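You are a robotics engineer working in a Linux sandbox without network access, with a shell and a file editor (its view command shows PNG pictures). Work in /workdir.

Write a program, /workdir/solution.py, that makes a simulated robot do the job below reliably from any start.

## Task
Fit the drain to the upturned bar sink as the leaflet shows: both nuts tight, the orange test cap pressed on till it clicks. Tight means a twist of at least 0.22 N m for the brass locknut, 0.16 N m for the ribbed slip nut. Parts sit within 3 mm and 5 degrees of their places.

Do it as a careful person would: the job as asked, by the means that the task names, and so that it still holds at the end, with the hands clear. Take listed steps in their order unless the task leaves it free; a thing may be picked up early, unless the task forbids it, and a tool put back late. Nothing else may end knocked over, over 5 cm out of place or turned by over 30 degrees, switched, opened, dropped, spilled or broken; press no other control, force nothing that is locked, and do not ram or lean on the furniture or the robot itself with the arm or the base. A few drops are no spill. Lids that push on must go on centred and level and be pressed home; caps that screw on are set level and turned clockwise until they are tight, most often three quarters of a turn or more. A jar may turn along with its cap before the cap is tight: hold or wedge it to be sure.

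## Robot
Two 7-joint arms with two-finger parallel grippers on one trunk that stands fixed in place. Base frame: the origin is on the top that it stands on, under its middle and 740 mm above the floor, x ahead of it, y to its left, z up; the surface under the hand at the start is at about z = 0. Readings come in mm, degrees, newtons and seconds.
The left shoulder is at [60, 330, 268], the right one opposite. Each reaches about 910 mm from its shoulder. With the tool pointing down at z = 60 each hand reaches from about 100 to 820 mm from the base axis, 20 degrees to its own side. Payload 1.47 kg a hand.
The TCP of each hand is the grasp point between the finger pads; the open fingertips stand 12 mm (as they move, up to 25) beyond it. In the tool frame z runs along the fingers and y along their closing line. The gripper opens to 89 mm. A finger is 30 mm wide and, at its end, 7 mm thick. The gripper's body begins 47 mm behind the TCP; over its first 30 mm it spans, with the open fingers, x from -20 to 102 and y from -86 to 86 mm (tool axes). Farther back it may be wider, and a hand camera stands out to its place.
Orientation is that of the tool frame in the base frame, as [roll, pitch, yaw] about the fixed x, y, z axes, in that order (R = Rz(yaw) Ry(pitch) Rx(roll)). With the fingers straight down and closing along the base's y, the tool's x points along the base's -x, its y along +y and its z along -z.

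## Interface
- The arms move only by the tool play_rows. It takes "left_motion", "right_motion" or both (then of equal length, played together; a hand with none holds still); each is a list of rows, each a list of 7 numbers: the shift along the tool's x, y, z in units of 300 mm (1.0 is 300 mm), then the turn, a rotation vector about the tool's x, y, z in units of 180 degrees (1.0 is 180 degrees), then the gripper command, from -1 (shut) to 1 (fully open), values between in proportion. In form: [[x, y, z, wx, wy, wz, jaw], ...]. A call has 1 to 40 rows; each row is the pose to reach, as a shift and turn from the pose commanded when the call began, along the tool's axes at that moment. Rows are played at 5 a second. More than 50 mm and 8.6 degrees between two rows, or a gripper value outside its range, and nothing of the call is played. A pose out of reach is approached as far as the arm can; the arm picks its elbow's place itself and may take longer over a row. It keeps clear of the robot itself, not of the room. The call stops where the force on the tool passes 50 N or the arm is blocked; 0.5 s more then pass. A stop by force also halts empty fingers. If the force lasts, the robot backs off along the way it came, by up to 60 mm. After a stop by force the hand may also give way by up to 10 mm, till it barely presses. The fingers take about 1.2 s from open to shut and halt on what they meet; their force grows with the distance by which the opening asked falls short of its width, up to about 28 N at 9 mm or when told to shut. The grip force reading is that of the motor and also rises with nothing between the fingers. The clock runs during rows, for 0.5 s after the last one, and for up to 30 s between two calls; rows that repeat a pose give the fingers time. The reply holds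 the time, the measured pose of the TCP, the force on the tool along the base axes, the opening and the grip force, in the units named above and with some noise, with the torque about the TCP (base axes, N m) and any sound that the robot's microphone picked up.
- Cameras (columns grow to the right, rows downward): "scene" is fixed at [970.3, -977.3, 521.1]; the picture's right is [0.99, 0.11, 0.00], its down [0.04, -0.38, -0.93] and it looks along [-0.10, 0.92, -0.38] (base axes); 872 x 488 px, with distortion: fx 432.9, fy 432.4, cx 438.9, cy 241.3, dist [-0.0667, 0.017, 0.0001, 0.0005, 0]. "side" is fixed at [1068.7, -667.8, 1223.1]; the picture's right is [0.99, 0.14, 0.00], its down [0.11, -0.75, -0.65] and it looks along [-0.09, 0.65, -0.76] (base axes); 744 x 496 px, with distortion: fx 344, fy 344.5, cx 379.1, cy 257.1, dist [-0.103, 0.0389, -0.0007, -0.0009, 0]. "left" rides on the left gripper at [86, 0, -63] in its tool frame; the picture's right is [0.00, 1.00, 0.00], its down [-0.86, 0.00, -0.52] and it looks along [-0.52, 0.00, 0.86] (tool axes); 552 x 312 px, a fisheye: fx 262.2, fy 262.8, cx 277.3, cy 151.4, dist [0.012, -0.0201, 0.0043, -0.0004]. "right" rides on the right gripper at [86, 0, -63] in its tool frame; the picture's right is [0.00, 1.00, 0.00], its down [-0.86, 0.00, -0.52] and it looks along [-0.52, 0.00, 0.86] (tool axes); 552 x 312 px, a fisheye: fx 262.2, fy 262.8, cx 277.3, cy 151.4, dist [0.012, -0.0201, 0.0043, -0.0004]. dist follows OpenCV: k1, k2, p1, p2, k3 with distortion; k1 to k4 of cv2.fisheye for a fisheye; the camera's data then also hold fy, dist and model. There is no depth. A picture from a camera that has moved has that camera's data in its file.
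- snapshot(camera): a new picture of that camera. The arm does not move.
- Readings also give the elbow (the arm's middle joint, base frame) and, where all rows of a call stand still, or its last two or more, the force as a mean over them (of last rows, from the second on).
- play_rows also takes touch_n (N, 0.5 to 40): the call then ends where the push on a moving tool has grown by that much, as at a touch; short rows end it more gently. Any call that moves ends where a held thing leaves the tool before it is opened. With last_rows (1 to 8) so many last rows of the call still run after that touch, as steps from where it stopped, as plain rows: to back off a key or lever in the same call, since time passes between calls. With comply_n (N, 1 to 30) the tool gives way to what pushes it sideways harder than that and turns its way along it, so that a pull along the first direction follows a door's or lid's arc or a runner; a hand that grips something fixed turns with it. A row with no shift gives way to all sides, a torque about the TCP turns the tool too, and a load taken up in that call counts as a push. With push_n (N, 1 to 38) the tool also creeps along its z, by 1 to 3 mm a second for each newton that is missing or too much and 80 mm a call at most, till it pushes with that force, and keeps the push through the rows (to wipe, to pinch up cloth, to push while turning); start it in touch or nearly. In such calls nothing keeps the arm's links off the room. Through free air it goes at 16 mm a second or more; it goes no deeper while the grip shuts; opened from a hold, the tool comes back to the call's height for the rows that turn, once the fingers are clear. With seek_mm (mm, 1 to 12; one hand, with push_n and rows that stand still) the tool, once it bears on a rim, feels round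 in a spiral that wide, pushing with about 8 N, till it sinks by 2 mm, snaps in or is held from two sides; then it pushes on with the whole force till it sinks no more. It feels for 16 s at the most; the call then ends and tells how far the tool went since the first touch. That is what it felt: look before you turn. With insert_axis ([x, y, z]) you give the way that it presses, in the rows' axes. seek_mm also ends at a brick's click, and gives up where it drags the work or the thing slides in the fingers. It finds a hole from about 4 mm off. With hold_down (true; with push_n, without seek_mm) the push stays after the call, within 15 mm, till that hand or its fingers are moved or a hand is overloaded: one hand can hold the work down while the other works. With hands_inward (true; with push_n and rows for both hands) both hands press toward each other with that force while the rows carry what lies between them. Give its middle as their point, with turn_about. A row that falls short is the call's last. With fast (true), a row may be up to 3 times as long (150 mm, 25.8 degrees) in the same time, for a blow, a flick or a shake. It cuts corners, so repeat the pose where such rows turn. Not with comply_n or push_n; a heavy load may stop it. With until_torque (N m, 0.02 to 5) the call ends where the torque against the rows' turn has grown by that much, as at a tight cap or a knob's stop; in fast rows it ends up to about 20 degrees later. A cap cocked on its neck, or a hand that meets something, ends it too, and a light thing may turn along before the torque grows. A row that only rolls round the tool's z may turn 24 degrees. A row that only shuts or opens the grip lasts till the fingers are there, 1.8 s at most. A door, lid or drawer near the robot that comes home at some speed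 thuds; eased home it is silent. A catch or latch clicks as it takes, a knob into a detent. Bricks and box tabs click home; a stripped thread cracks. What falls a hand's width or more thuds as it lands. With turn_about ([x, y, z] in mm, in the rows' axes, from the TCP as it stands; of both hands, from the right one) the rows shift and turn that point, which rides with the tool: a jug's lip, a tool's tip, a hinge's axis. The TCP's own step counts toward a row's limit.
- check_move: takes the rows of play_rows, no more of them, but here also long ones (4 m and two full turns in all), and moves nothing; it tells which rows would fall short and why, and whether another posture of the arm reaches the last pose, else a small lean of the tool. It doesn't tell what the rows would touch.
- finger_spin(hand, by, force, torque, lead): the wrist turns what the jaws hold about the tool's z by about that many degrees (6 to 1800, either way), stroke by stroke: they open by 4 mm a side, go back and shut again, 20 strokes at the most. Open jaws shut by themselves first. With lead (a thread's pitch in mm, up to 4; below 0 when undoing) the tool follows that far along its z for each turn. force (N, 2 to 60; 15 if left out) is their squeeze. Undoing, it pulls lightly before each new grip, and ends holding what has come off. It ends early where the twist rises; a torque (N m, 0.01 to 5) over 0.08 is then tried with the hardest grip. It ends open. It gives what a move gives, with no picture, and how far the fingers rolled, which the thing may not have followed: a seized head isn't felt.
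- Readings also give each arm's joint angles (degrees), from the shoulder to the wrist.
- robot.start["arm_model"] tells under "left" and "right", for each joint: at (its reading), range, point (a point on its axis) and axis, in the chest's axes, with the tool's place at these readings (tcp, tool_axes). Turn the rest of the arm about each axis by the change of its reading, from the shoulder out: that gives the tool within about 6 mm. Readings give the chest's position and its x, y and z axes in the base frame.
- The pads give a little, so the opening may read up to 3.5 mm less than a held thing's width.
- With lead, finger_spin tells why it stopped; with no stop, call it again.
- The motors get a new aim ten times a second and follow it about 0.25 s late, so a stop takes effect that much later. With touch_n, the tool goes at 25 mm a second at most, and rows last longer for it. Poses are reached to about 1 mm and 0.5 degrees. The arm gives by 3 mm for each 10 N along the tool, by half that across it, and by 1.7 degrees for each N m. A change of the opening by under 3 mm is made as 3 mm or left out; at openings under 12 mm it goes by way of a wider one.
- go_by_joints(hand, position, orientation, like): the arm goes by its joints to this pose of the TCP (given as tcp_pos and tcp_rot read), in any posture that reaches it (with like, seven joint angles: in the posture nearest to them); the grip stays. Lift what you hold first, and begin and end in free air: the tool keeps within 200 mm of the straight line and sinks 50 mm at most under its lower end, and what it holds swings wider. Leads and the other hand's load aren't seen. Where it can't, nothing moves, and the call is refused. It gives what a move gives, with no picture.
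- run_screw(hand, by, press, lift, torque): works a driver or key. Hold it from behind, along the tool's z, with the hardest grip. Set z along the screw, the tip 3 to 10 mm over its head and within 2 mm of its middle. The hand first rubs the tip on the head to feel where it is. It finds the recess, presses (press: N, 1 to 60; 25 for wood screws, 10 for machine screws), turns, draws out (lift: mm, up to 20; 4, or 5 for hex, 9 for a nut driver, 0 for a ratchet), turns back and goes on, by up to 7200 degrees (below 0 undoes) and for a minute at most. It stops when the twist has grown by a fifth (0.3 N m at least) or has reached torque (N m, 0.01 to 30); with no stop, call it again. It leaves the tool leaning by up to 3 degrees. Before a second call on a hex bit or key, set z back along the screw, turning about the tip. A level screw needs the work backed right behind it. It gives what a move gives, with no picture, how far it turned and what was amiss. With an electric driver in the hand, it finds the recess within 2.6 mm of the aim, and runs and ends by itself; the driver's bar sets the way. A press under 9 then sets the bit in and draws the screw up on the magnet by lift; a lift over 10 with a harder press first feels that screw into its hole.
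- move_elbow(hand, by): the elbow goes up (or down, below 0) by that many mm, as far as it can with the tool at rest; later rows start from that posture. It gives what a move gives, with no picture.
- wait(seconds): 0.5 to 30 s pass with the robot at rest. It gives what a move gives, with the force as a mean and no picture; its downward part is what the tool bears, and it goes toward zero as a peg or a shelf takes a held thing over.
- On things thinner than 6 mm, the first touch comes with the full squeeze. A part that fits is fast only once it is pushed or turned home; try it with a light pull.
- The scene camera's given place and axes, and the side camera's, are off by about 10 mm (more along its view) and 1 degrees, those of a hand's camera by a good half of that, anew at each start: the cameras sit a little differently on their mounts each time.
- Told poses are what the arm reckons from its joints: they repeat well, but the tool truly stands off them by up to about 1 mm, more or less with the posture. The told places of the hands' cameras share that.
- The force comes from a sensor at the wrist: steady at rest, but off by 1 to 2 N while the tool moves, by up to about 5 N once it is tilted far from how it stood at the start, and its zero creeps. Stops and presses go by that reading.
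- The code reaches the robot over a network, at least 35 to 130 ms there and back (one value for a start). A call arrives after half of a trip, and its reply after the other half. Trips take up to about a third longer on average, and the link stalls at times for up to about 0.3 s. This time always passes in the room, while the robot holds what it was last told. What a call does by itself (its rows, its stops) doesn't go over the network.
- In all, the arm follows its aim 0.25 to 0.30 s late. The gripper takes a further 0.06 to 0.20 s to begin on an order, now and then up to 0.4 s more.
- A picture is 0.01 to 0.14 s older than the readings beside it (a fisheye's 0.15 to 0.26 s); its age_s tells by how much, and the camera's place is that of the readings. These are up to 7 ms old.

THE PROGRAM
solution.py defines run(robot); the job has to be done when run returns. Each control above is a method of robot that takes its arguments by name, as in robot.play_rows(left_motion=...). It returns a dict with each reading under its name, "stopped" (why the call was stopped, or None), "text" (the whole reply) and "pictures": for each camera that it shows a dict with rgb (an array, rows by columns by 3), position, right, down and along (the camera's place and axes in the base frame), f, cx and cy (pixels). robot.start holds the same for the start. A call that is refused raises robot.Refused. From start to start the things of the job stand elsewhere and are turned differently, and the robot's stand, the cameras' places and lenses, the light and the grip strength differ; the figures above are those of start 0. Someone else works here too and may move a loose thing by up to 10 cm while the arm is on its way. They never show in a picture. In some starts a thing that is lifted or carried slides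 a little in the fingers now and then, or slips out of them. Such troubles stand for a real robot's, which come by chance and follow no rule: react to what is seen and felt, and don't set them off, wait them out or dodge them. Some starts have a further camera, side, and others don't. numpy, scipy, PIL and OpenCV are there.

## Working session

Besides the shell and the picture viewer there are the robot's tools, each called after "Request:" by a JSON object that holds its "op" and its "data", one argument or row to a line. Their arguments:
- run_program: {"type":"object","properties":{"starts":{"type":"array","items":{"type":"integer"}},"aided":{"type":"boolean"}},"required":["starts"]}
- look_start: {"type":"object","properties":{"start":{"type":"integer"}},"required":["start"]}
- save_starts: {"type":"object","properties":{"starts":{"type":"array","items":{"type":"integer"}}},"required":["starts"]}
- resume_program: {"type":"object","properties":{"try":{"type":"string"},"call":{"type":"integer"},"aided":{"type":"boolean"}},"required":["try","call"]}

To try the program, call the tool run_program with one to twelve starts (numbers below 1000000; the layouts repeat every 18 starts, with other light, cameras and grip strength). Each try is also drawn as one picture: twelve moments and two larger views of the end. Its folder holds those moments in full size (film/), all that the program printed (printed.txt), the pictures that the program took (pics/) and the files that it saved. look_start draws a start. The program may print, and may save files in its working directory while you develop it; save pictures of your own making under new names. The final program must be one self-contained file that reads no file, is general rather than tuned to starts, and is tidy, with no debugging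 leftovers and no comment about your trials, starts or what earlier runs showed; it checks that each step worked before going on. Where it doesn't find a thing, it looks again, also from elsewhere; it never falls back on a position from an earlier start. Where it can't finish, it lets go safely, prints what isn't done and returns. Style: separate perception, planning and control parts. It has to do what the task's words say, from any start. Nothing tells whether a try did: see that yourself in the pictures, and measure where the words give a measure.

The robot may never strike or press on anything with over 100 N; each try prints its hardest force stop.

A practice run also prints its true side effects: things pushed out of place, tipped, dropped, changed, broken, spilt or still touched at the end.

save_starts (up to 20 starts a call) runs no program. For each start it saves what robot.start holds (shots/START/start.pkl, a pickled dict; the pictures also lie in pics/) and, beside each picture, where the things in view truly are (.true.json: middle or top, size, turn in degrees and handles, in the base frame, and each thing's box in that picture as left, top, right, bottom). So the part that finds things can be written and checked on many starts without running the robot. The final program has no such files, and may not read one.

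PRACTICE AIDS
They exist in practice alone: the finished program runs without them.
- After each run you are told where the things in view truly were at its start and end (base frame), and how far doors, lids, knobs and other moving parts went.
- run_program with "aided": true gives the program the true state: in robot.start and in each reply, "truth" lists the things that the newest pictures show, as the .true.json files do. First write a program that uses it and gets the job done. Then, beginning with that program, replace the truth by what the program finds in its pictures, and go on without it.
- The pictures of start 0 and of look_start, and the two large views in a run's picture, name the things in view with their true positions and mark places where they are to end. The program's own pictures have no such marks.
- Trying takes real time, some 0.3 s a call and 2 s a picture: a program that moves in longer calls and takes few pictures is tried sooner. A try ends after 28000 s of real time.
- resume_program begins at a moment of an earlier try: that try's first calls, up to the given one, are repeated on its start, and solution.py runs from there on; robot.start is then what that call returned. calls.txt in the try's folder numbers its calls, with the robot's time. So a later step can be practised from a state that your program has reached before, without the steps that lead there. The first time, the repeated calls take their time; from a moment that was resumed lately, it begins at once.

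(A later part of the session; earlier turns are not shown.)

```bash
cd /workdir; cat src/f_grasp.py src/g_arm.py src/h_mover.py
```

```text
PRE_OPEN, PINCH_OPENING = 15.0, 40.0
TAMPS = ((44.0, 117.0), (50.0, 0.0))  # openings, and how low the spigot lets the fingertips go with each
STANDOFFS = (115.0, 50.0)
PALM = 47.0
STROKE_RESERVE = 30.0
DRAG = 40.0
WASHER_LEAN = 17.0  # with more, the fingers meet the spigot before the washer's collar is in it
SLANTS = ((50, 0), (58, 2), (42, 4), (68, 6), (80, 12), (90, 16), (100, 22), (115, 44), (130, 48))
CAMERA_PLACE, CAMERA_AXIS = vec(86, 0, -63), unit(vec(-0.52, 0, 0.86))


def leaning(yaw, lean):
    """Tool orientation with the camera on the side `yaw`, and the fingers tipped towards that side by `lean`."""
    return pointing_down(yaw) @ turn((0, lean, 0))


def view_options(target, distance, yaw, lean, freedom=30):
    """Tool poses from which the hand's camera has the target in the middle, as near to the given view as may be."""
    options = []
    for turned, tipped, nearer in itertools.product(range(-freedom, freedom + 1, 15), (0, -12, 12, 24), (0, 0.12)):
        axes = leaning(yaw + turned, lean + tipped)
        tool = Pose(target - axes @ (CAMERA_PLACE + distance * (1 - nearer) * CAMERA_AXIS), axes)
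        options.append(Option(0.3 * abs(turned) + 0.5 * abs(tipped) + 60 * nearer, [tool]))
    return options


def floor_under(part, pose):
    """Height that the fingertips may go down to beside a part; astride the rings' rails that is their board."""
    level = min(LEVELS, key=lambda height: abs(height - part.shape.lowest(pose)))
    return BOARD_TOP if level == RAIL_TOP and not part.offset else level


def grasp_pose(part, pose, axes, floor):
    """Tool pose that holds the part with this orientation, and how far the fingertips then reach past its band."""
    band = pose.place(vec(0, 0, part.band)) + part.offset * axes[:, 1]
    corner = 15.0 * abs(axes[2, 0]) + (part.width / 2 + 7) * abs(axes[2, 1])
    overlap = min(part.overlap[0], (band[2] - corner - floor - (0.0 if part in RINGS else 1.5)) / -axes[2, 2])
    return Pose(band - axes[:, 2] * (fingertip(part.width) - overlap), axes), overlap


def lying_orientations(pose, slants):
    """Tool orientations that close across a lying tube, at the given angles to its axis, each with what it costs."""
    side = unit(np.cross(UP, pose.axis))
    for (slant, cost), flip in itertools.product(slants, (1, -1)):
        down = turn(side, -slant) @ -pose.axis
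        yield np.column_stack([np.cross(flip * side, down), flip * side, down]), cost


def upright_orientations(cell, part, pose, across):
    """Tool orientations whose closing line is square to the part's axis, each with what it costs.

    `across` is the bearing at which the fingers had best close, if there is one.
    """
    if part.shape.flats:
        yaws = bearing(pose.axes[:, 0]) + 22.5 + np.arange(0, 360, 45)
    else:
        yaws = np.arange(0, 360, 15) + (bearing((cell.board or cell.bench).axes[:, 0]) if across is None else across)
    for yaw, lean in itertools.product(yaws, (0, 12, -12, 24, -24, 36, -36)):
        closing = unit(np.cross(-pose.axis, heading(yaw)))
        axes = np.column_stack([np.cross(closing, -pose.axis), closing, -pose.axis]) @ turn((0, lean, 0))
        askew = 0.0 if across is None else abs(wrap(yaw - 90 - across, 180))
        if axes[2, 2] < -0.72 and askew < 28:
            yield axes, 0.9 * abs(lean) + 0.6 * askew + 40 * abs(closing[2])


def grasp_options(cell, part, across=None, failed=()):
    """Ways to take a loose part; those like the tool poses that have failed cost more."""
    pose, options = cell.loose[part], []
    lowest = floor_under(part, pose)
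    blocks = cell.part_blocks(but=part) + [cell.bowl(-10 if lowest == BOWL_TOP else 0)]
    if gap_xy(pose.centre, cell.sink.centre) > 12:
        blocks += [shape.bounds(at) for shape, at in cell.stack()]
    for axes, cost in lying_orientations(pose, SLANTS) if pose.tilt > 60 else upright_orientations(cell, part, pose, across):
        for floor in sorted({lowest, max(lowest, BOARD_TOP)}):
            tool, overlap = grasp_pose(part, pose, axes, floor)
            poses = [tool.drawn_back(distance) for distance in STANDOFFS] + [tool]
            near = blocks + (cell.board_blocks() if floor < BOARD_TOP else [])
            gap = min(hand_gap(at, part.width + PRE_OPEN, near) for at in (poses[1], tool.drawn_back(25), tool))
            repeats = sum((axes[:, 1] @ other.axes[:, 1]) ** 4 for other in failed if gap_xy(other.centre, tool.centre) < 25)
            if overlap >= part.overlap[1] and gap > 1.5:
                options.append(Option(cost + max(15 - gap, 0) + 15 * (floor > lowest) + 40 * repeats, poses, overlap - part.overlap[1]))
                break
    return options


def drag_options(cell, part):
    """Ways to put a corner of the shut fingers in or on a part by the bowl and draw it out: above, near, down and away."""
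    pose, blocks, options = cell.loose[part], [cell.bowl(), *cell.part_blocks(but=part)], []
    local = cell.sink.local(pose.centre)[:2]
    if not 0 < np.abs(local).max() - BOWL_HALF < 70 or pose.centre[2] > 50:
        return []
    out = cell.sink.axes[:, :2] @ (np.sign(local) * (np.abs(local) == np.abs(local).max()))
    slack = max(part.shape.profile[:, 0].min() - 5, 0) if pose.tilt < 60 else 0.0
    for askew, lean in itertools.product((0, 20, -20, 40, -40), (-20, -28, 40, 48)):
        axes = leaning(bearing(out) + askew + 180 * (lean > 0), lean)
        down = Pose(at_height(pose.centre, -3) - axes @ vec(-15 * np.sign(lean), 0, fingertip(0)), axes)
        near, away = down.raised(2 * pose.centre[2] + 12), Pose(down.centre + (DRAG + slack) * out, axes)
        gap = min(hand_gap(at, 0.0, blocks) for at in (near, down, away))
        if gap > 1.5:
            options.append(Option(0.2 * abs(askew) + max(15 - gap, 0), [near.drawn_back(130), near, down, away]))
    return options


def lay_down_options(cell, part, held, origin):
    """Ways to lay a part on the bare bench near where it was taken, turned to any side."""
    lying, options = part.flattened(held.carried_by(origin)), []
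    rest = lying.centre[2] - part.shape.lowest(lying)
    for offset, angle in itertools.product(disc(380, 45), range(0, 360, 45)):
        pose = Pose(at_height(lying.centre + offset, rest), turn(UP, angle) @ lying.axes)
        if cell.is_free(pose.place(np.outer((-25, 0, 25), UP)), 42):
            tool = Pose(np.zeros(3)).within(held).carried_by(pose)
            options.append(Option(np.linalg.norm(offset) / 4, [tool.raised(110), tool.raised(15), tool]))
    return options


def tool_holding(held, centre, yaw):
    """Tool pose that puts a part, held at `held` in the tool frame, upright at `centre`; the fingers close along yaw - 90."""
    side = unit(vec(0, 1, 0) - held.axis * held.axis[1])
    axes = turn(UP, yaw) @ np.array([np.cross(held.axis, side), -side, held.axis])
    return Pose(centre - axes @ held.centre, axes)


def lowering(cell, part, held, target, yaw):
    """Tool poses that bring a held part down on the stack: high enough to see, just over the top, and at the lowest."""
    top = cell.stack_top()
    over, near, down = (tool_holding(held, at_height(target, z), yaw) for z in (top - part.shape.low + 60, top - part.shape.low + 8, part.release[0]))
    palm = down.centre[2] + (PALM - 5) * -down.axis[2] - 20 * abs(down.axes[2, 0])
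    return [over, near, down.raised(max(top - palm, 0.0) if part is SLIP_NUT else 0.0)]


def vantage(part, held, tool, point):
    """The nearest pose behind the given one from which the hand's camera sees the point past the held part."""
    back = -unit(at_height(tool.axis, 0))
    axes = turn(np.cross(back, UP), max(130 - tool.tilt, 0)) @ tool.axes
    for distance in range(0, 240, 15):
        at = Pose(tool.centre + distance * back, axes)
        hidden = part.shape.bounds(held.carried_by(at)).hides(point, at.place(CAMERA_PLACE))
        if not hidden and unit(at.local(point) - CAMERA_PLACE) @ CAMERA_AXIS > 0.9:
            return Pose(at.centre + min(distance, 25) * back, axes)
    return tool


def place_options(cell, part, held, failed_yaws=()):
    """Ways to put a held part on the stack. Their poses: where to look from, then those of the lowering."""
    top, options = at_height(cell.sink.centre, cell.stack_top()), []
    for yaw in range(0, 360, 30):
        poses = lowering(cell, part, held, top, yaw)
        repeats = sum(abs(wrap(yaw - failed)) < 50 for failed in failed_yaws)
        if hand_gap(poses[-1], part.width, [cell.bowl()]) > 0:
            options.append(Option(20.0 * repeats, [vantage(part, held, poses[0], top), *poses]))
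    return options


def probe_groups(part):
    """Where a part is tried round the aim, nearest first. Its place is less sure along the pads (x) than across them."""
    grid = 1.7 * part.play * np.array([(i + j / 2, 0.866 * j, 0) for i, j in itertools.product(range(-7, 8), repeat=2)])
    far = np.linalg.norm(grid / vec(1.65, 1, 1), axis=1)
    grid, far = grid[np.argsort(far)], np.sort(far)
    return [grid[(far >= low) & (far < high)] for low, high in ((0, 0.1), (0, 1.5), (1.5, 2.5), (2.5, 3.4))]


def wrench_pose(part, nut, yaw):
    """Tool pose whose fingers hold a nut on the spigot."""
    thread = THREADS[part]
    axes = leaning(yaw, thread.lean)
    return Pose(nut - axes[:, 2] * (fingertip(part.width) - thread.overlap), axes)


def wrench_options(part, pose):
    """Ways to reach a nut and to turn it through a stroke. Their poses: far, near, holding, and along the stroke."""
    yaws = bearing(pose.axes[:, 0]) + 22.5 + np.arange(0, 360, 45) if part.shape.flats else np.arange(0, 360, 20)
    options = []
    for (rank, stroke), yaw in itertools.product(enumerate(THREADS[part].strokes), yaws):
        arc = [wrench_pose(part, pose.centre, yaw - angle) for angle in np.arange(0, stroke + STROKE_RESERVE + 1, 30)]
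        options.append(Option(12.0 * rank, [arc[0].drawn_back(100).raised(50), arc[0].drawn_back(55), *arc], stroke))
    return options


def press_options(top):
    """Shut fingertips straight down on a point: high above it, just above it, and pressing."""
    return [Option(0.0, [Pose(top + UP * (fingertip(0) + rise), pointing_down(yaw)) for rise in (70, 6, -15)]) for yaw in range(0, 360, 30)]


def tamp_options(cell, part, askew):
    """Fingertips astride the spigot, over a ring that is hung up: above it, near it, and down in two stages.

    One finger is best over the ring's high side, or `askew` degrees round from there.
    """
    tips = [(TAMPS[0][0], SPIGOT_TOP + 45), (TAMPS[0][0], SPIGOT_TOP + 5)]
    tips += [(opening, max(lowest, part.rest + part.shape.high - 1)) for opening, lowest in TAMPS]
    options = []
    for angle in range(0, 360, 30):
        axes = pointing_down(bearing(cell.fitted[part].axis) + 90 + askew + angle)
        poses = [Pose(at_height(cell.sink.centre, z + fingertip(opening)), axes) for opening, z in tips]
        options.append(Option(0.4 * abs(wrap(angle, 180)), poses))
    return options


def pinch_options(leaflet, shift):
    """Ways to pinch the leaflet's top edge and to slide it along that edge."""
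    face, options = leaflet_face(leaflet), []
    for along, side, swing in itertools.product((-40, -100, -160), (90, -90), (0, 20, -20, 40, -40)):
        axes = face.axes @ turn(UP, side) @ turn((0, swing, 0))
        tool = Pose(face.place(vec(0, along, 18)) - fingertip(0) * axes[:, 2], axes)
        options.append(Option(0.15 * abs(swing), [tool.drawn_back(90), tool, Pose(tool.centre + shift, axes)]))
    return options


def is_hooked(cell, kin, posture):
    """Whether the arm reaches forward over the rod behind the bench, with its elbow behind it and well short of its free end."""
    rod = cell.rail(300.0)
    elbow = (kin.balls(posture[None])[0, kin.ball_link == 2][-1] - rod.centre) @ rod.axes
    return kin.clearance(posture[None], [rod])[0] < 0 and elbow[0] < 0 and elbow[1] > 70 - rod.half[1]


def unhooking(posture):
    """Postures that lead the left arm's elbow round the rod's free end, leaning back while the shoulder swings."""
    return np.array([posture, (min(posture[0], 0), -58, 0, 120, 0, 70, 0.8 * posture[6]), (-72, -70, 0, 103, 0, 64, 0.4 * posture[6]),
                     (-105, -67, 15, 102, 0, 62, 0.2 * posture[6]), (-110, -40, 70, 105, 10, 62, 0), (-125, -22, 120, 105, 15, 60, 0)])


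def leaflet_shift(cell, kin, route):
    """The least slide of the leaflet along its edge that takes it out of the route's way."""
    postures = evenly_spaced(route, 80)
    for distance in range(0, 200, 10):
        shift = -distance * cell.leaflet.axes[:, 1]
        moved = replace(cell, leaflet=Pose(cell.leaflet.centre + shift, cell.leaflet.axes))
        if kin.gaps(postures, moved.leaflet_blocks())[:, :-1].min() > 18:
            return shift
    raise Setback("the leaflet cannot be moved out of the left arm's way")


class Arm:
    """Control of one arm. It keeps the last readings and the pose that was last commanded."""

    def __init__(self, robot, readings, name):
        self.robot, self.readings, self.name = robot, readings, name
        self.kin = Kinematics(readings, name)
        self.aim, self.asked_opening = self.tool, self.opening
        self.mount = self.wood = None
        self.snaps = 0

    def reading(self, key):
        return np.array(self.readings[f"{self.name}_{key}"], float)

    @property
    def tool(self):
        return Pose(self.reading("tcp_pos"), Rotation.from_euler("xyz", self.reading("tcp_rot"), degrees=True).as_matrix())

    @property
    def posture(self):
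        return self.reading("joint angles")

    @property
    def opening(self):
        return float(self.reading("width"))

    @property
    def force(self):
        return self.reading("ft_force")

    def twist_about(self, point):
        """Torque (N m) with which the tool is held back when it turns clockwise about an upright line through the point."""
        return (self.reading("wrist_torque") + np.cross(self.tool.centre - point, self.force) / 1000)[2]

    def call(self, control, **arguments):
        try:
            reply = getattr(self.robot, control)(**arguments)
        except self.robot.Refused as refusal:
            raise NoWay(f"{control} was refused: {refusal}") from refusal
        self.readings.update(reply)
        self.snaps += any(line.startswith("heard") and ("snap" in line or "click" in line) for line in reply["text"].splitlines())
        return reply

    def play(self, poses, **options):
        """Lead the tool through the poses, one a row. Returns why it stopped early, or None."""
        jaw = float(np.clip(self.asked_opening / 44.4 - 1, -1, 1))
        for first in range(0, len(poses), 40):
            steps = [pose.within(self.aim) for pose in poses[first:first + 40]]
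            rows = [[*map(float, step.centre / 300), *map(float, turn_between(np.eye(3), step.axes) / 180), jaw] for step in steps]
            reply = self.call("play_rows", **{f"{self.name}_motion": rows}, **options)
            stopped = reply["stopped"] or ("out of reach" if "out of reach" in reply["text"] else None)
            self.aim = self.tool if stopped else poses[first:first + 40][-1]
            if stopped:
                return stopped
        return None

    def head_for(self, goal, step, **options):
        """Go straight towards the goal; open fingers go on when something that they brushed comes free of them."""
        for _ in range(3):
            stopped = self.play(poses_between(self.aim, goal, step, 8.0), **options)
            if not (stopped and "left the tool" in stopped and self.asked_opening):
                break
        return stopped

    def move(self, goal, step=25.0):
        stopped = self.head_for(goal, step)
        if stopped:
            raise Setback(f"the {self.name} arm was stopped: {stopped}")

    def feel(self, goal, step=1.5, force=3.5):
        """Move slowly towards the goal until something is touched; whether that happened."""
        return self.head_for(goal, step, touch_n=force) is not None

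    def settle(self, goal):
        """Move there, and work off what the arm falls short by."""
        self.move(goal)
        for _ in range(3):
            miss = np.concatenate([goal.centre - self.tool.centre, turn_between(self.tool.axes, goal.axes)])
            if np.linalg.norm(miss[:3]) < 0.35:
                break
            self.move(self.aim.nudged(0.8 * miss))

    def shift(self, offset, step=25.0):
        self.move(Pose(self.aim.centre + offset, self.aim.axes), step)

    def grip(self, opening):
        if opening != self.asked_opening:
            self.asked_opening = opening
            self.play([self.aim])

    def go_by_joints(self, posture):
        goal = self.kin.pose(posture)
        angles = Rotation.from_matrix(goal.axes).as_euler("xyz", degrees=True)
        stopped = self.call("go_by_joints", hand=self.name, position=goal.centre.tolist(), orientation=angles.tolist(),
                            like=posture.tolist())["stopped"]
        self.aim = self.tool if stopped else goal
        if stopped:
            raise Setback(f"the {self.name} arm was stopped: {stopped}")

    def rest(self, seconds=0.5):
        self.call("wait", seconds=seconds)

    def look(self, screens):
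        """A picture from the hand's camera, once the arm is at rest."""
        self.rest()
        view = View(self.robot.snapshot(camera=self.name)["pictures"][self.name], self.tool, self.opening, screens, self.wood)
        return view if self.mount is None else view.remount(self.mount)


class Mover:
    """Carries out plans: whole-arm journeys, and short straight moves that are checked beforehand."""

    def __init__(self, cell, right, left):
        self.cell, self.right, self.left, self.arms = cell, right, left, [right, left]
        self.planner = Planner(cell, self.arms)

    def look(self, arm):
        other = self.planner.other(arm)
        return arm.look(other.kin.blocks(other.posture, 0.0))

    def start(self, options, arms, leaflet=True, accept=None):
        """Bring one of the arms to the first pose of the best option that works out; returns that plan."""
        plans = (plan for plan in self.planner.plans(options, arms, leaflet) if accept is None or accept(plan.arm, plan.option))
        for plan in itertools.islice(plans, 8):
            if self.make_room(plan) and self.travel(plan.arm, plan.posture) and self.is_clear(plan.arm, plan.option.poses, leaflet):
                return plan
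        raise NoWay("no safe way there was found")

    def is_clear(self, arm, poses, leaflet=True):
        blocks, posture = self.planner.blocks_for(arm, leaflet), arm.posture[None]
        now = arm.kin.clearance(posture, blocks, fingers=False)[0]
        return self.planner.gaps_along(arm, posture, [arm.tool, *poses], blocks)[0] > min(6.0, now - 2.0)

    def move_clear(self, arm, goals):
        """Move straight to the first of the goals that the arm has room for, if there is one."""
        for goal in goals:
            if self.is_clear(arm, [goal]):
                return arm.move(goal)

    def travel(self, arm, posture):
        """Go by joints along a planned route; it is planned anew where the arm strays from it."""
        with suppress(NoWay):
            for _ in range(3):
                if all(self.follow_leg(arm, waypoint) for waypoint in self.planner.route(arm, posture)):
                    return True
        return False

    @staticmethod
    def follow_leg(arm, waypoint):
        start = arm.posture
        count = int(np.abs(waypoint - start)[:6].max() / 40) + 1
        for posture in np.linspace(start, waypoint, count + 1)[1:]:
            arm.go_by_joints(posture)
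            if np.abs(arm.posture - posture).max() > 12:
                return False
        return True

    def make_room(self, plan):
        """Send the other arm away if it is near where this plan leads; whether it is then out of the way."""
        arm, other = plan.arm, self.planner.other(plan.arm)

        def gap():
            return self.planner.gaps_along(arm, plan.posture[None], plan.option.poses, other.kin.blocks(other.posture))[0]

        near = min(np.linalg.norm(pose.centre - other.tool.centre) for pose in plan.option.poses) < 250
        way = arm.kin.clearance(joint_line(arm.posture, plan.posture), other.kin.blocks(other.posture)).min()
        if (near or way < 35 or gap() < 35) and (other is self.right or self.cell.unhooked):
            self.park(other, arm.kin.blocks(plan.posture))
        return gap() > self.planner.SAFE_GAP

    def park(self, arm, keep_off=()):
        """Put an arm away to its own side."""
        side = np.sign(arm.kin.shoulder[1])
        options = [Option(0.2 * abs(angle - 30), [Pose(at_height(arm.kin.shoulder + reach * heading(side * angle), 300), pointing_down(side * angle))])
                   for angle, reach in itertools.product((30, 10, 50, -10, -25), (480, 560))]
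        return any(self.travel(arm, plan.posture) for plan in itertools.islice(self.planner.plans(options, [arm], keep_off=keep_off), 3))

    def withdraw(self, arm):
        """Take the hand out from among the things into free air."""
        blocks = self.cell.air_blocks()
        for _ in range(8):
            if arm.kin.clearance(arm.posture[None], blocks)[0] <= 12:
                self.move_clear(arm, [arm.aim.raised(30), arm.aim.drawn_back(30)])

    def unhook(self):
        """Bring the left elbow round the rod. Its shoulder would sweep the leaflet, so the right hand holds that aside."""
        cell, left = self.cell, self.left
        if is_hooked(cell, left.kin, left.posture):
            route, home = unhooking(left.posture), cell.leaflet
            shift = leaflet_shift(cell, left.kin, route)
            if shift.any():
                self.pinch_leaflet(shift)
                self.slide_leaflet(shift)
            try:
                for posture in widen(left.kin, route, self.planner.blocks_for(left) + cell.air_blocks())[2::2]:
                    left.go_by_joints(posture)
            finally:
                if shift.any():
                    self.slide_leaflet(home.centre - cell.leaflet.centre)
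                    self.right.grip(PINCH_OPENING)
                    self.right.move(self.right.aim.drawn_back(90))
        cell.unhooked = True
        cell.rail_passed = left.kin.clearance(left.posture[None], [cell.rail(300.0)])[0] > 20

    def pinch_leaflet(self, shift):
        right = self.right
        poses = self.start(pinch_options(self.cell.leaflet, shift), [right], leaflet=False).option.poses
        right.grip(PINCH_OPENING)
        if not right.feel(poses[1], step=5.0, force=5.0):
            right.grip(0.0)
        if not 1.0 < right.opening < 8.0:
            right.grip(PINCH_OPENING)
            right.move(poses[0])
            raise Setback("the fingers did not get hold of the leaflet's edge")

    def slide_leaflet(self, shift):
        self.right.shift(shift, step=8.0)
        self.cell.leaflet = Pose(self.cell.leaflet.centre + shift, self.cell.leaflet.axes)
```

```bash
cd /workdir; cat src/i_scout.py src/k_job.py
```

```text
class Scout:
    """Takes the hand cameras to where they see things, and keeps the cell up to date."""
    OVERVIEWS = (((400, 0, 0), 90), ((480, -20, 0), 0), ((480, -150, 0), 45), ((480, 100, 0), 30))
    SPIGOT_VIEWS = ((300, 0, 24), (190, -70, 0), (190, 20, 0), (190, 110, 12))
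    SEARCH_SPOTS = ((0, 330), (0, -300), (-130, 430), (130, 430), (130, 200), (-130, 220), (130, -200), (-130, -200), (130, 0), (-130, 0))
    SEEN, HELD, ON_STACK = 1.0, 1.0, 1.15  # least scores of a part that is loose, in the hand, on the spigot
    SPIGOT_SEEN, STACK_SEEN, BOARD_SEEN, SINK_SEEN, LEAFLET_SEEN = 0.38, 0.3, 0.5, 0.3, 0.25

    def __init__(self, mover):
        self.mover, self.cell = mover, mover.cell
        self.sink_lost = False

    def view_of(self, arms, target, distance, yaw, lean, freedom=30, opening=0.0):
        arm = self.mover.start(view_options(target, distance, yaw, lean, freedom), arms).arm
        arm.grip(opening)
        return self.mover.look(arm)

    def survey(self):
        """Find sink, leaflet, bench and parts with the right hand, which is free from the start."""
        cell, right, views = self.cell, self.mover.right, []
        cell.sink = cell.leaflet = cell.bench = None
        for target, yaw in self.OVERVIEWS:
            views.append(self.view_of([right], vec(*target), 640, yaw, 31, 15))
            if len(views) > 1:
                (sink, sink_score), (leaflet, leaflet_score) = find_sink(views, vec(450, 0, 0)), find_leaflet(views)
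                if sink_score > self.SINK_SEEN and leaflet_score > self.LEAFLET_SEEN:
                    break
        else:
            raise Setback("the sink and the leaflet were not both found")
        cell.sink, cell.leaflet = sink, leaflet
        close = self.calibrate(right, views)
        cell.leaflet = fit(LEAFLET, find_leaflet(views)[0], views + close, LEVEL_SLACK)
        cell.bench = find_bench(views + close, cell.leaflet)
        self.spot_board(views + close[:1])
        self.spot_parts(views[-1])
        self.spot_parts(close[0])

    def calibrate(self, arm, earlier=()):
        """Find how the camera sits on its hand from views of the bare spigot; returns those views."""
        side, views = -np.sign(arm.kin.shoulder[1]), []
        for distance, yaw, lean in self.SPIGOT_VIEWS:
            views.append(self.view_of([arm], self.cell.sink.centre, distance, side * yaw, lean, 60))
        mount, sink = calibrate([*earlier, *views], self.cell.sink)
        if agreement(SPIGOT, sink, views) < self.SPIGOT_SEEN:
            raise Setback("the spigot was not found")
        arm.mount, arm.wood, self.cell.sink = mount, views[0].wood, sink
        return views

    def calibrate_left(self):
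        self.spot_parts(self.calibrate(self.mover.left)[0])

    def find_sink_again(self, arms):
        cell = self.cell
        views = [self.view_of(arms, at_height(cell.sink.centre, 0), 560, yaw, 24, 180) for yaw in (0, 90)]
        sink, score = find_sink(views, cell.sink.centre)
        if score < self.SINK_SEEN:
            raise Setback("the sink was not found")
        turned = wrap(bearing(sink.axes[:, 0]) - bearing(cell.sink.axes[:, 0]), 90)
        cell.move_sink(Pose(sink.centre, turn(UP, turned) @ cell.sink.axes))
        self.check_stack(self.view_of(arms, cell.sink.centre, 230, 0, 0, 180))

    def spot_board(self, views):
        """Find the board with the pegs, on the sink's left; the one on its right holds the rings."""
        cell = self.cell
        pose, score = find_board(views, cell.sink.centre + cell.bench.axes @ vec(0, 330, 0))
        on_the_left = (pose.centre - cell.sink.centre) @ cell.bench.axes[:, 1] > 0
        if score > self.BOARD_SEEN and on_the_left and cell.rim(0).distance(pose.centre) > 50:
            cell.board = pose

    def spot_parts(self, view):
        """Note the parts that the view shows among those whose place is not known."""
        wanted = [part for part in PARTS if part not in self.cell.loose and part not in self.cell.fitted]
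        self.note_loose([(sighting, part) for part in wanted for sighting in sight_loose(part, view, self.cell)])

    def note_loose(self, found):
        """Take over the clear ones among pairs of sighting and part; each spot holds one part."""
        for sighting, part in sorted(found, key=lambda pair: -pair[0].score):
            free = all(gap_xy(sighting.pose.centre, pose.centre) > 30 for pose in self.cell.loose.values())
            if sighting.score > self.SEEN and free and part not in self.cell.loose:
                self.cell.loose[part] = sighting.pose

    def search(self, part, last_seen):
        """Look for a part where it was last seen, and then all over the sink and the bench."""
        cell = self.cell
        if last_seen is not None and gap_xy(last_seen, cell.sink.centre) < 80:
            self.note_on_stack(self.side_view(part.rest), part, part.rest)
        spots = [at_height(cell.sink.centre, 0) + cell.bench.axes @ vec(x, y, 0) for x, y in self.SEARCH_SPOTS]
        if last_seen is not None:
            spots = [at_height(last_seen, 0)] + sorted(spots, key=lambda spot: gap_xy(spot, last_seen))
        for spot in spots:
            if part not in cell.loose and part not in cell.fitted:
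                with suppress(NoWay):
                    self.search_view(part, self.view_of(self.mover.arms, spot, 400, 0, 24, 180))
        if part not in cell.loose and part not in cell.fitted:
            raise Setback(f"the {part.name} was not found")

    def search_view(self, part, view):
        self.spot_board([view])
        self.spot_parts(view)
        if part not in self.cell.loose:
            found = sight_loose(part, view, self.cell, any_way=True) + sight_on_sink(part, view, self.cell)
            self.note_loose([(sighting, part) for sighting in found])

    def look_closer(self, arm, part, views):
        """Add a view of a loose part, and correct its pose. Views from before it was moved are dropped."""
        cell, view = self.cell, self.mover.look(arm)
        before = cell.loose.pop(part)
        sighting = sight_again(part, view, before, cell)
        if sighting.score < self.SEEN:
            self.spot_parts(view)
            raise Setback(f"the {part.name} is no longer where it was")
        views[:] = [*views, view] if gap_xy(sighting.pose.centre, before.centre) < 5 else [view]
        cell.loose[part] = pose = refine(part, sighting.pose, views, cell)
        if any(block.distance(pose.centre) < 60 for block in cell.board_blocks()):
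            cell.board = fit(BOARD, cell.board, views, (1, 1, 0.01, 0.01, 0.01, 0.3), [(part.shape, pose)])

    def check_stack(self, view, others=()):
        """Correct the sink's place from a view of the stack."""
        sighting = sight_stack(view, self.cell, others)
        self.sink_lost = sighting.score < self.STACK_SEEN
        if self.sink_lost:
            raise Setback("the sink is no longer where it was")
        self.cell.move_sink(sighting.pose)

    def inspect(self, view, part, height):
        """Note how the part sits on the spigot. What does not look right is looked at again from the side."""
        if not self.note_on_stack(view, part, height):
            self.note_on_stack(self.side_view(height), part, height)
        if part not in self.cell.fitted:
            raise Setback(f"the {part.name} is not seen on the spigot")

    def side_view(self, height):
        for arm in self.mover.arms:
            self.mover.withdraw(arm)
        return self.view_of(self.mover.arms, at_height(self.cell.sink.centre, height), 240, 0, -20, 180, opening=75.0)

    def note_on_stack(self, view, part, height):
        """Look for the part on the spigot, where it is expected at that height; whether it is found so."""
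        cell = self.cell
        cell.centre_on_stack(part, height)
        self.check_stack(view)
        sighting = sight_on_stack(part, view, cell, cell.fitted[part])
        cell.fitted[part] = sighting.pose
        if sighting.score < self.ON_STACK:
            del cell.fitted[part]
        elif cell.rests_well(part) and abs(sighting.pose.centre[2] - height) < 2.8:
            cell.centre_on_stack(part, height)
            return True
        return False


class Job:
    """The steps in the leaflet's order; a step that does not work out is tried again from what is then seen."""
    MOST_SETBACKS = 14
    MISHAPS = (Setback, ValueError, LookupError)  # the last two arise where a picture gives nothing to work with

    def __init__(self, robot):
        readings = dict(robot.start)
        self.cell = Cell()
        self.mover = Mover(self.cell, Arm(robot, readings, "right"), Arm(robot, readings, "left"))
        self.scout = Scout(self.mover)
        self.fitter = Fitter(self.mover, self.scout)
        self.done = []
        self.snaps_before_cap = 0

    def run(self):
        try:
            self.persist(self.scout.survey)
            self.persist(self.mover.unhook, self.scout.survey)
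            self.persist(self.scout.calibrate_left, self.scout.survey)
            for part in PARTS:
                self.persist(lambda: self.fit(part), lambda: self.start_afresh(part))
                self.done.append(part)
                print(f"Fitted: {part.name}.")
        except self.MISHAPS as setback:
            print(f"Stopped: {setback}. Not done: {', '.join(part.name for part in PARTS if part not in self.done)}.")
        self.clear_hands()

    def persist(self, step, start_afresh=None):
        """Try a step until it works out, afresh after every third setback."""
        stale = False
        for attempt in itertools.count():
            try:
                for arm in self.mover.arms if attempt else ():
                    self.mover.withdraw(arm)
                if stale and start_afresh:
                    start_afresh()
                stale = False
                return step()
            except self.MISHAPS as setback:
                if attempt == self.MOST_SETBACKS:
                    raise
                stale = stale or attempt % 3 == 2
                print(f"Setback: {setback}.")

    def start_afresh(self, part):
        """Empty the hands, put the arms away and forget where the part and the sink were seen."""
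        self.clear_hands()
        self.cell.loose.pop(part, None)
        self.scout.sink_lost = True

    def pick_up(self, part):
        """Take the part, if possible in such a way that it can go on the spigot; draw it out first where it is hemmed in."""
        for for_spigot in (True, False):
            with suppress(NoWay):
                return self.fitter.take(part, for_spigot)
        self.fitter.drag_out(part)
        return self.fitter.take(part, for_spigot=False)

    def fetch(self, part):
        fitter = self.fitter
        if fitter.grasp is None:
            self.pick_up(part)
        if not fitter.can_place(fitter.grasp.arm, fitter.grasp.part, fitter.grasp.held):
            fitter.lay_ready()
            fitter.take(part)

    def fit(self, part):
        cell, fitter = self.cell, self.fitter
        fitter.check_grip()
        if self.scout.sink_lost:
            self.scout.find_sink_again(fitter.free_arms())
        if not (fitter.grasp or part in cell.loose or part in cell.fitted):
            self.scout.search(part, fitter.last_seen.get(part))
        if part not in cell.fitted:
            self.fetch(part)
            self.snaps_before_cap = fitter.snaps()
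            fitter.place()
        if part in RINGS and not cell.rests_well(part):
            fitter.tamp(part)
        if not cell.rests_well(part):
            if part not in RINGS:
                cell.loose[part] = cell.fitted.pop(part)
            raise Setback(f"the {part.name} is hung up")
        if part in THREADS and not fitter.screw_down(part):
            raise Setback(f"the {part.name} is not tight on its seat")
        if part is CAP and not fitter.press_cap(self.snaps_before_cap):
            raise Setback("the cap did not snap on")

    def clear_hands(self):
        try:
            if self.fitter.grasp:
                self.fitter.put_back()
            for arm in self.mover.arms:
                self.mover.withdraw(arm)
                if self.cell.unhooked:
                    self.mover.park(arm)
        except self.MISHAPS as setback:
            print(f"The hands could not be put away: {setback}.")


def run(robot):
    Job(robot).run()
```

```bash
cd /workdir; cat src/j_fitter.py
```

```text
@dataclass
class Grasp:
    part: Part
    arm: Arm
    held: Pose    # the part in the tool frame
    origin: Pose  # the tool when it took the part
    width: float
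    failed_yaws: list = field(default_factory=list)


class Fitter:
    """The handwork: taking, placing, screwing down and pressing on."""
    SNUG, MOST_TURNS, HARDEST_PRESS = 0.15, 5.0, 44.0

    def __init__(self, mover, scout):
        self.mover, self.scout, self.cell = mover, scout, mover.cell
        self.grasp = None
        self.failed_grasps, self.placeable, self.last_seen = [], {}, {}
        self.tamp_angles = itertools.cycle((0, 0, 90, 45))

    def take(self, part, for_spigot=True):
        """Pick a part up, as a rule in such a way that it can go on the spigot."""
        cell, views, part = self.cell, [], self.as_it_lies(part)

        def suits(arm, option):
            return not for_spigot or self.can_place(arm, part, cell.loose[part].within(option.poses[-1]))

        self.last_seen[part] = cell.loose[part].centre
        across = bearing(cell.bench.axes[:, 0]) if self.on_rails(part) else None
        arm = self.go_to_part(part, across, suits)
        for _ in range(6):
            self.scout.look_closer(arm, part, views)
            part = self.as_it_lies(part)
            across = rail_bearing(views[0], cell.loose[part]) - 90 if self.on_rails(part) else None
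            option = self.nearby_grasp(arm, part, across, suits)
            if option is None:
                arm, views = self.go_to_part(part, across, suits), []
                continue
            was_near = np.linalg.norm(option.poses[1].centre - arm.tool.centre) < 8
            arm.grip(part.width + PRE_OPEN)
            arm.settle(option.poses[1])
            if was_near:
                return self.close_on(arm, part, option)
        raise Setback(f"the {part.name} is not seen in the same place twice")

    def on_rails(self, part):
        return part in RINGS and abs(part.shape.lowest(self.cell.loose[part]) - RAIL_TOP) < 5

    def lies_flat(self, part):
        return self.cell.loose[part].tilt < 8 and not self.on_rails(part)

    def as_it_lies(self, part):
        """The part with the grip that suits it: flat on a top, the thin friction ring can be had only by its wall."""
        if part != FRICTION_RING:
            return part
        return FRICTION_RING_BY_WALL if self.lies_flat(part) else FRICTION_RING

    def can_place(self, arm, part, held):
        """Whether the arm could bring the part to the spigot, held like that."""
        if part is WASHER and held.tilt < 180 - WASHER_LEAN:
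            return False
        key = arm.name, part, part.offset, round(bearing(held.axis[[0, 2]]) / 6)
        if key not in self.placeable:
            self.placeable[key] = self.mover.planner.least_cost(place_options(self.cell, part, held), [arm]) < np.inf
        return self.placeable[key]

    def go_to_part(self, part, across, suits):
        if self.cell.loose[part].tilt > (120 if part is TAILPIECE else 60):
            raise Setback(f"the {part.name} lies the wrong way up")
        arm = self.mover.start(grasp_options(self.cell, part, across, self.failed_grasps), self.mover.arms, accept=suits).arm
        arm.grip(part.width + PRE_OPEN)
        return arm

    def nearby_grasp(self, arm, part, across, suits):
        """The best grasp that a short straight move leads to, or None."""
        options, tool = grasp_options(self.cell, part, across, self.failed_grasps), arm.tool
        turns = [np.linalg.norm(turn_between(tool.axes, option.poses[1].axes)) for option in options]
        near = [(option.cost + 0.8 * angle, option) for option, angle in zip(options, turns)
                if angle < 35 and np.linalg.norm(np.cross(option.poses[1].centre - tool.centre, tool.axis)) < 45]
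        for _, option in sorted(near, key=lambda pair: pair[0]):
            if self.mover.is_clear(arm, option.poses[1:]) and suits(arm, option):
                return option
        return None

    def close_on(self, arm, part, option):
        """Go down round the part, grip it, lift it and see that it has come along."""
        pose, above, goal = self.cell.loose[part], arm.aim, option.poses[2]
        self.failed_grasps.append(goal)
        if arm.feel(goal.within(option.poses[1]).carried_by(above), step=3.0, force=4.0):
            arm.move(arm.aim.drawn_back(0.5))
            if (goal.centre - arm.tool.centre) @ goal.axis > option.scope + 1.0:
                arm.move(above)
                raise Setback(f"a finger met something beside the {part.name}")
        if part.offset and self.lies_flat(part):
            arm.grip(part.width + 6)
            arm.feel(arm.aim.raised(-4.0), force=2.5)  # a thin ring needs the fingertips right on the top that it lies on
        held = pose.within(arm.tool)
        arm.grip(0.0)
        if abs(arm.opening - part.width) > (6.0 if part.offset else 3.5):
            arm.grip(part.width + PRE_OPEN)
            arm.move(above)
            raise Setback(f"the fingers did not close on the {part.name}")
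        self.failed_grasps.pop()
        if part.offset and self.on_rails(part):
            held = self.take_deeper(arm, part, held)
        self.grasp = Grasp(part, arm, Pose(vec(held.centre[0], -part.offset, held.centre[2]), held.axes), arm.tool, arm.opening)
        del self.cell.loose[part]
        on_stack = gap_xy(pose.centre, self.cell.sink.centre) < 12
        arm.move(arm.aim.raised(max(25, on_stack * (self.cell.stack_top() + 10 - part.shape.lowest(pose)))), step=8.0)
        arm.move(arm.aim.drawn_back(50))
        self.check_held(self.mover.look(arm))

    @staticmethod
    def take_deeper(arm, part, held):
        """Draw a ring that is held by its wall aside till the inner finger clears the rail, and take it lower down."""
        height = arm.tool.centre[2]
        arm.shift(12.0 * arm.tool.axes[:, 1] + 0.5 * UP, step=4.0)
        arm.grip(part.width + 6)
        arm.feel(arm.aim.raised(-6.0))
        arm.grip(0.0)
        return held.carried_by(arm.tool).raised(height - arm.tool.centre[2]).within(arm.tool)

    def drag_out(self, part):
        """Draw a part away from the bowl's wall with a corner of the shut fingers."""
        plan = self.mover.start(drag_options(self.cell, part), self.mover.arms)
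        arm, (above, near, down, away) = plan.arm, plan.option.poses
        arm.grip(0.0)
        arm.settle(near)
        arm.feel(down)
        arm.feel(Pose(at_height(away.centre, arm.aim.centre[2] - 0.4), away.axes), step=3.0, force=10.0)
        pose = self.cell.loose[part]
        self.cell.loose[part] = Pose(pose.centre + DRAG * unit(away.centre - down.centre), pose.axes)
        arm.move(arm.aim.raised(60))

    def check_grip(self):
        """Feel that the part is still between the fingers. One that has gone is looked for below the hand first."""
        grasp = self.grasp
        if grasp and grasp.arm.opening < max(grasp.width - 6, 0.4 * grasp.width):
            self.grasp, self.last_seen[grasp.part] = None, grasp.arm.tool.centre
            raise Setback(f"the {grasp.part.name} is not in the hand")

    def check_held(self, view):
        """See how the part now sits between the fingers."""
        self.check_grip()
        sighting = sight_held(self.grasp.part, view, self.grasp.held)
        if sighting.score > self.scout.HELD:
            self.grasp.held = sighting.pose

    def lay_ready(self):
        """Lay the held part down again, so placed and turned that it can be taken for the spigot."""
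        grasp = self.grasp

        def is_handy(arm, option):
            cell = replace(self.cell, loose={**self.cell.loose, grasp.part: grasp.held.carried_by(option.poses[-1])})
            options = [option for option in grasp_options(cell, grasp.part) if option.cost < 8]
            return self.mover.planner.least_cost(options, self.mover.arms) < 30

        self.set_down(lay_down_options(self.cell, grasp.part, grasp.held, grasp.origin), is_handy)

    def put_back(self):
        """Set the held part down where it was taken."""
        origin = self.grasp.origin
        self.set_down([Option(0.0, [origin.raised(25).drawn_back(70), origin.raised(25), origin])])

    def set_down(self, options, accept=None):
        grasp, arm = self.grasp, self.grasp.arm
        above, near, down = self.mover.start(options, [arm], accept=accept).option.poses
        arm.move(near)
        arm.feel(down.raised(-4))
        self.cell.loose[grasp.part] = grasp.held.carried_by(arm.tool)
        self.release(arm)
        arm.move(arm.aim.drawn_back(70))

    def release(self, arm):
        arm.grip(self.grasp.part.width + PRE_OPEN)
        self.grasp = None

    def place(self):
        """Lower the held part onto the stack, let it go there and see how it rests."""
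        cell, grasp = self.cell, self.grasp
        part, arm = grasp.part, grasp.arm
        self.mover.start(place_options(cell, part, grasp.held, grasp.failed_yaws), [arm])
        target, yaw = self.find_target(self.mover.look(arm)), bearing(arm.tool.axes[:, 1]) + 90
        grasp.failed_yaws.append(yaw)
        for probes in probe_groups(part):
            over, near, down = lowering(cell, part, grasp.held, target, yaw)
            if not self.mover.is_clear(arm, [over, near, down]):
                raise NoWay(f"the {part.name} cannot be lowered as it is held")
            arm.move(over)
            arm.settle(near)
            if self.lower(arm, down.within(near).carried_by(arm.aim), probes):
                break
            arm.move(over)
            self.check_held(self.mover.look(arm))
        else:
            raise Setback(f"the {part.name} did not go on")
        cell.fitted[part] = grasp.held.carried_by(arm.tool)
        self.last_seen[part] = cell.sink.centre
        self.release(arm)
        back = max(cell.stack_top() + 75 - arm.aim.centre[2], 40)
        self.mover.move_clear(arm, [arm.aim.drawn_back(back), arm.aim.raised(back)])
        self.scout.inspect(self.mover.look(arm), part, part.rest)

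    def find_target(self, view):
        """The middle of the stack's top, from a view past the held part."""
        cell, grasp = self.cell, self.grasp
        self.check_held(view)
        hiding = [(grasp.part.shape, grasp.held.carried_by(view.tool))]
        self.scout.check_stack(view, hiding)
        if TAILPIECE not in cell.fitted:
            return cell.sink.centre
        hiding += [(shape, pose) for shape, pose in cell.stack() if shape is not TAILPIECE.shape]
        tube = fit(TAILPIECE.shape, cell.fitted[TAILPIECE], [view], (1.5, 1.5, 0.1, 1, 1, 0.1), hiding)
        return tube.place(vec(0, 0, TAILPIECE.shape.high))

    def lower(self, arm, goal, probes):
        """Feel the part down; where it bears on a rim, try again a little to the side."""
        part, held = self.grasp.part, self.grasp.held
        for offset in probes:
            aside = Pose(goal.centre + turn(UP, bearing(goal.axes[:, 1]) + 90) @ offset, goal.axes)
            arm.move(Pose(at_height(aside.centre, arm.aim.centre[2]), goal.axes))
            arm.feel(aside)
            if held.carried_by(arm.tool).centre[2] < part.release[1]:
                return True
            arm.move(arm.aim.raised(3.0))
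        return False

    def tamp(self, part):
        """Push a ring that is hung up on the spigot down with the fingertips."""
        plan = self.mover.start(tamp_options(self.cell, part, next(self.tamp_angles)), self.mover.arms)
        arm, (above, near, *stages) = plan.arm, plan.option.poses
        arm.grip(TAMPS[0][0])
        arm.settle(near)
        aim = arm.aim
        for (opening, _), down in zip(TAMPS, stages):
            arm.grip(opening)
            arm.feel(down.within(near).carried_by(aim), step=2.5, force=8.0)
            arm.move(arm.aim.raised(2.0))
        arm.move(above)
        arm.grip(75.0)
        self.scout.inspect(self.mover.look(arm), part, part.rest)

    def screw_down(self, part):
        """Turn a nut that rests on its thread stroke by stroke until it is tight; whether it is then seen on its seat."""
        thread, nut = THREADS[part], at_height(self.cell.sink.centre, self.cell.fitted[part].centre[2])
        plan = self.mover.start(wrench_options(part, Pose(nut, self.cell.fitted[part].axes)), self.mover.arms)
        arm, (far, near, first), stroke = plan.arm, plan.option.poses[:3], plan.option.scope
        arm.grip(part.width + 11)
        self.scout.check_stack(self.mover.look(arm))
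        nut = at_height(self.cell.sink.centre, nut[2])
        wrench = Wrench(arm, part, nut, bearing(first.axes[:, 1]) + 90)
        arm.settle(wrench.pose().drawn_back(55))
        if not wrench.engage():
            arm.move(near)
            raise Setback(f"the fingers did not get round the {part.name}")
        if nut[2] < part.rest - 4:
            wrench.set_on_thread()
        tight = False
        while not tight and wrench.turned < 360 * self.MOST_TURNS:
            wrench.grip()
            tight = wrench.turn_to(stroke, until=self.SNUG) and wrench.tighten(stroke + STROKE_RESERVE)
            wrench.let_go()
            self.cell.fitted[part] = Pose(wrench.nut, turn(UP, wrench.yaw - wrench.angle + 22.5))
            wrench.go_back()
        arm.move(wrench.pose().drawn_back(55))
        view = self.mover.look(arm)
        arm.move(far)
        self.scout.inspect(view, part, part.seat)
        return tight and self.cell.is_seated(part)

    def press_cap(self, snaps_before):
        """Press the cap home with the shut fingertips, harder and harder until it is heard to snap."""
        top = self.cell.fitted[CAP].place(vec(0, 0, CAP.shape.high))
        plan = self.mover.start(press_options(top), self.mover.arms)
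        arm, (high, near, deep) = plan.arm, plan.option.poses
        arm.grip(0.0)
        arm.settle(near)
        idle = arm.force[2]
        arm.feel(near.raised(-12))
        for _ in range(14):
            push = arm.force[2] - idle
            if push > self.HARDEST_PRESS or (self.snaps() > snaps_before and push > 15):
                break
            if arm.play([arm.aim.raised(-2.0)] * 2):
                break
        arm.move(high)
        arm.grip(60.0)
        self.scout.inspect(self.mover.look(arm), CAP, CAP.seat)
        return self.cell.is_seated(CAP) and self.snaps() > snaps_before

    def free_arms(self):
        return [arm for arm in self.mover.arms if not self.grasp or arm is not self.grasp.arm]

    def snaps(self):
        return sum(arm.snaps for arm in self.mover.arms)


class Wrench:
    """A hand used as a wrench on a nut. `angle` counts clockwise from where a stroke begins."""
    LAST_PACE, CREEP = 6.0, 1.5

    def __init__(self, arm, part, nut, yaw):
        self.arm, self.part, self.thread = arm, part, THREADS[part]
        self.nut, self.yaw, self.angle, self.turned = nut, yaw, 0.0, 0.0
        self.idle = 0.0

    def pose(self, angle=0.0, sunk=0.0):
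        return wrench_pose(self.part, self.nut - sunk * UP, self.yaw - angle)

    def engage(self):
        self.arm.feel(self.pose(), step=3.0, force=5.0)
        return np.linalg.norm(self.arm.tool.centre - self.pose().centre) < 4

    def grip(self):
        self.idle = self.arm.twist_about(self.nut)
        self.arm.grip(0.0)
        if abs(self.arm.opening - self.part.width) > 5:
            self.let_go()
            raise Setback(f"the fingers did not close on the {self.part.name}")

    def let_go(self):
        self.arm.grip(self.part.width + 11)

    def set_on_thread(self):
        """Lift a nut that has dropped past its thread and set it on the start; one that is on the thread stays."""
        self.grip()
        height = self.arm.tool.centre[2]
        self.arm.feel(self.pose().raised(self.part.rest + 3 - self.nut[2]))
        self.arm.feel(self.pose())
        self.nut = self.nut + UP * (self.arm.tool.centre[2] - height)
        self.let_go()
        self.arm.move(self.pose())

    def sinking(self, degrees):
        return min(self.thread.pitch * degrees / 360, self.nut[2] - self.part.seat)

    def turn_to(self, end, until):
        """Turn the nut on, following its thread; whether the twist rose by `until` before the end."""
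        start = self.angle
        nearly_home = self.nut[2] - self.sinking(end - start) < self.part.seat + 1.5
        angles = np.linspace(start, end, int((end - start) / (self.LAST_PACE if nearly_home else self.thread.pace)) + 2)[1:]
        stopped = self.arm.play([self.pose(angle, self.sinking(angle - start)) for angle in angles], until_torque=until)
        self.advance(wrap(self.yaw - 90 - bearing(self.arm.tool.axes[:, 1]) - (start + end) / 2) + (start + end) / 2 if stopped else end)
        return stopped is not None

    def advance(self, angle):
        self.nut = self.nut - UP * self.sinking(angle - self.angle)
        self.turned, self.angle = self.turned + angle - self.angle, angle

    def twist(self):
        return self.arm.twist_about(self.nut) - self.idle

    def tighten(self, end):
        """Creep on, leaning on the nut so that the sink stays put; whether the twist wanted was reached and kept."""
        firm_steps = 0
        while self.angle < end - self.CREEP:
            self.arm.play([self.pose(self.angle + self.CREEP, 2.5)])
            self.advance(self.angle + self.CREEP)
            twist = self.twist()
            if twist > self.thread.enough:
                self.arm.rest()
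                twist = min(twist, self.twist())
            firm_steps += twist > self.thread.enough
            if twist > self.thread.twist or firm_steps == 4:
                return True
        return False

    def go_back(self):
        """Turn the open hand back to the stroke's start, or to the first of the nut's flats after it."""
        start = self.angle % 45 if self.part.shape.flats else 0.0
        angles = np.linspace(self.angle, start, int((self.angle - start) / (1.25 * self.thread.pace)) + 2)
        if self.arm.play([self.pose(angle) for angle in angles]):
            raise Setback(f"the open hand caught on the {self.part.name}")
        self.angle = start
```

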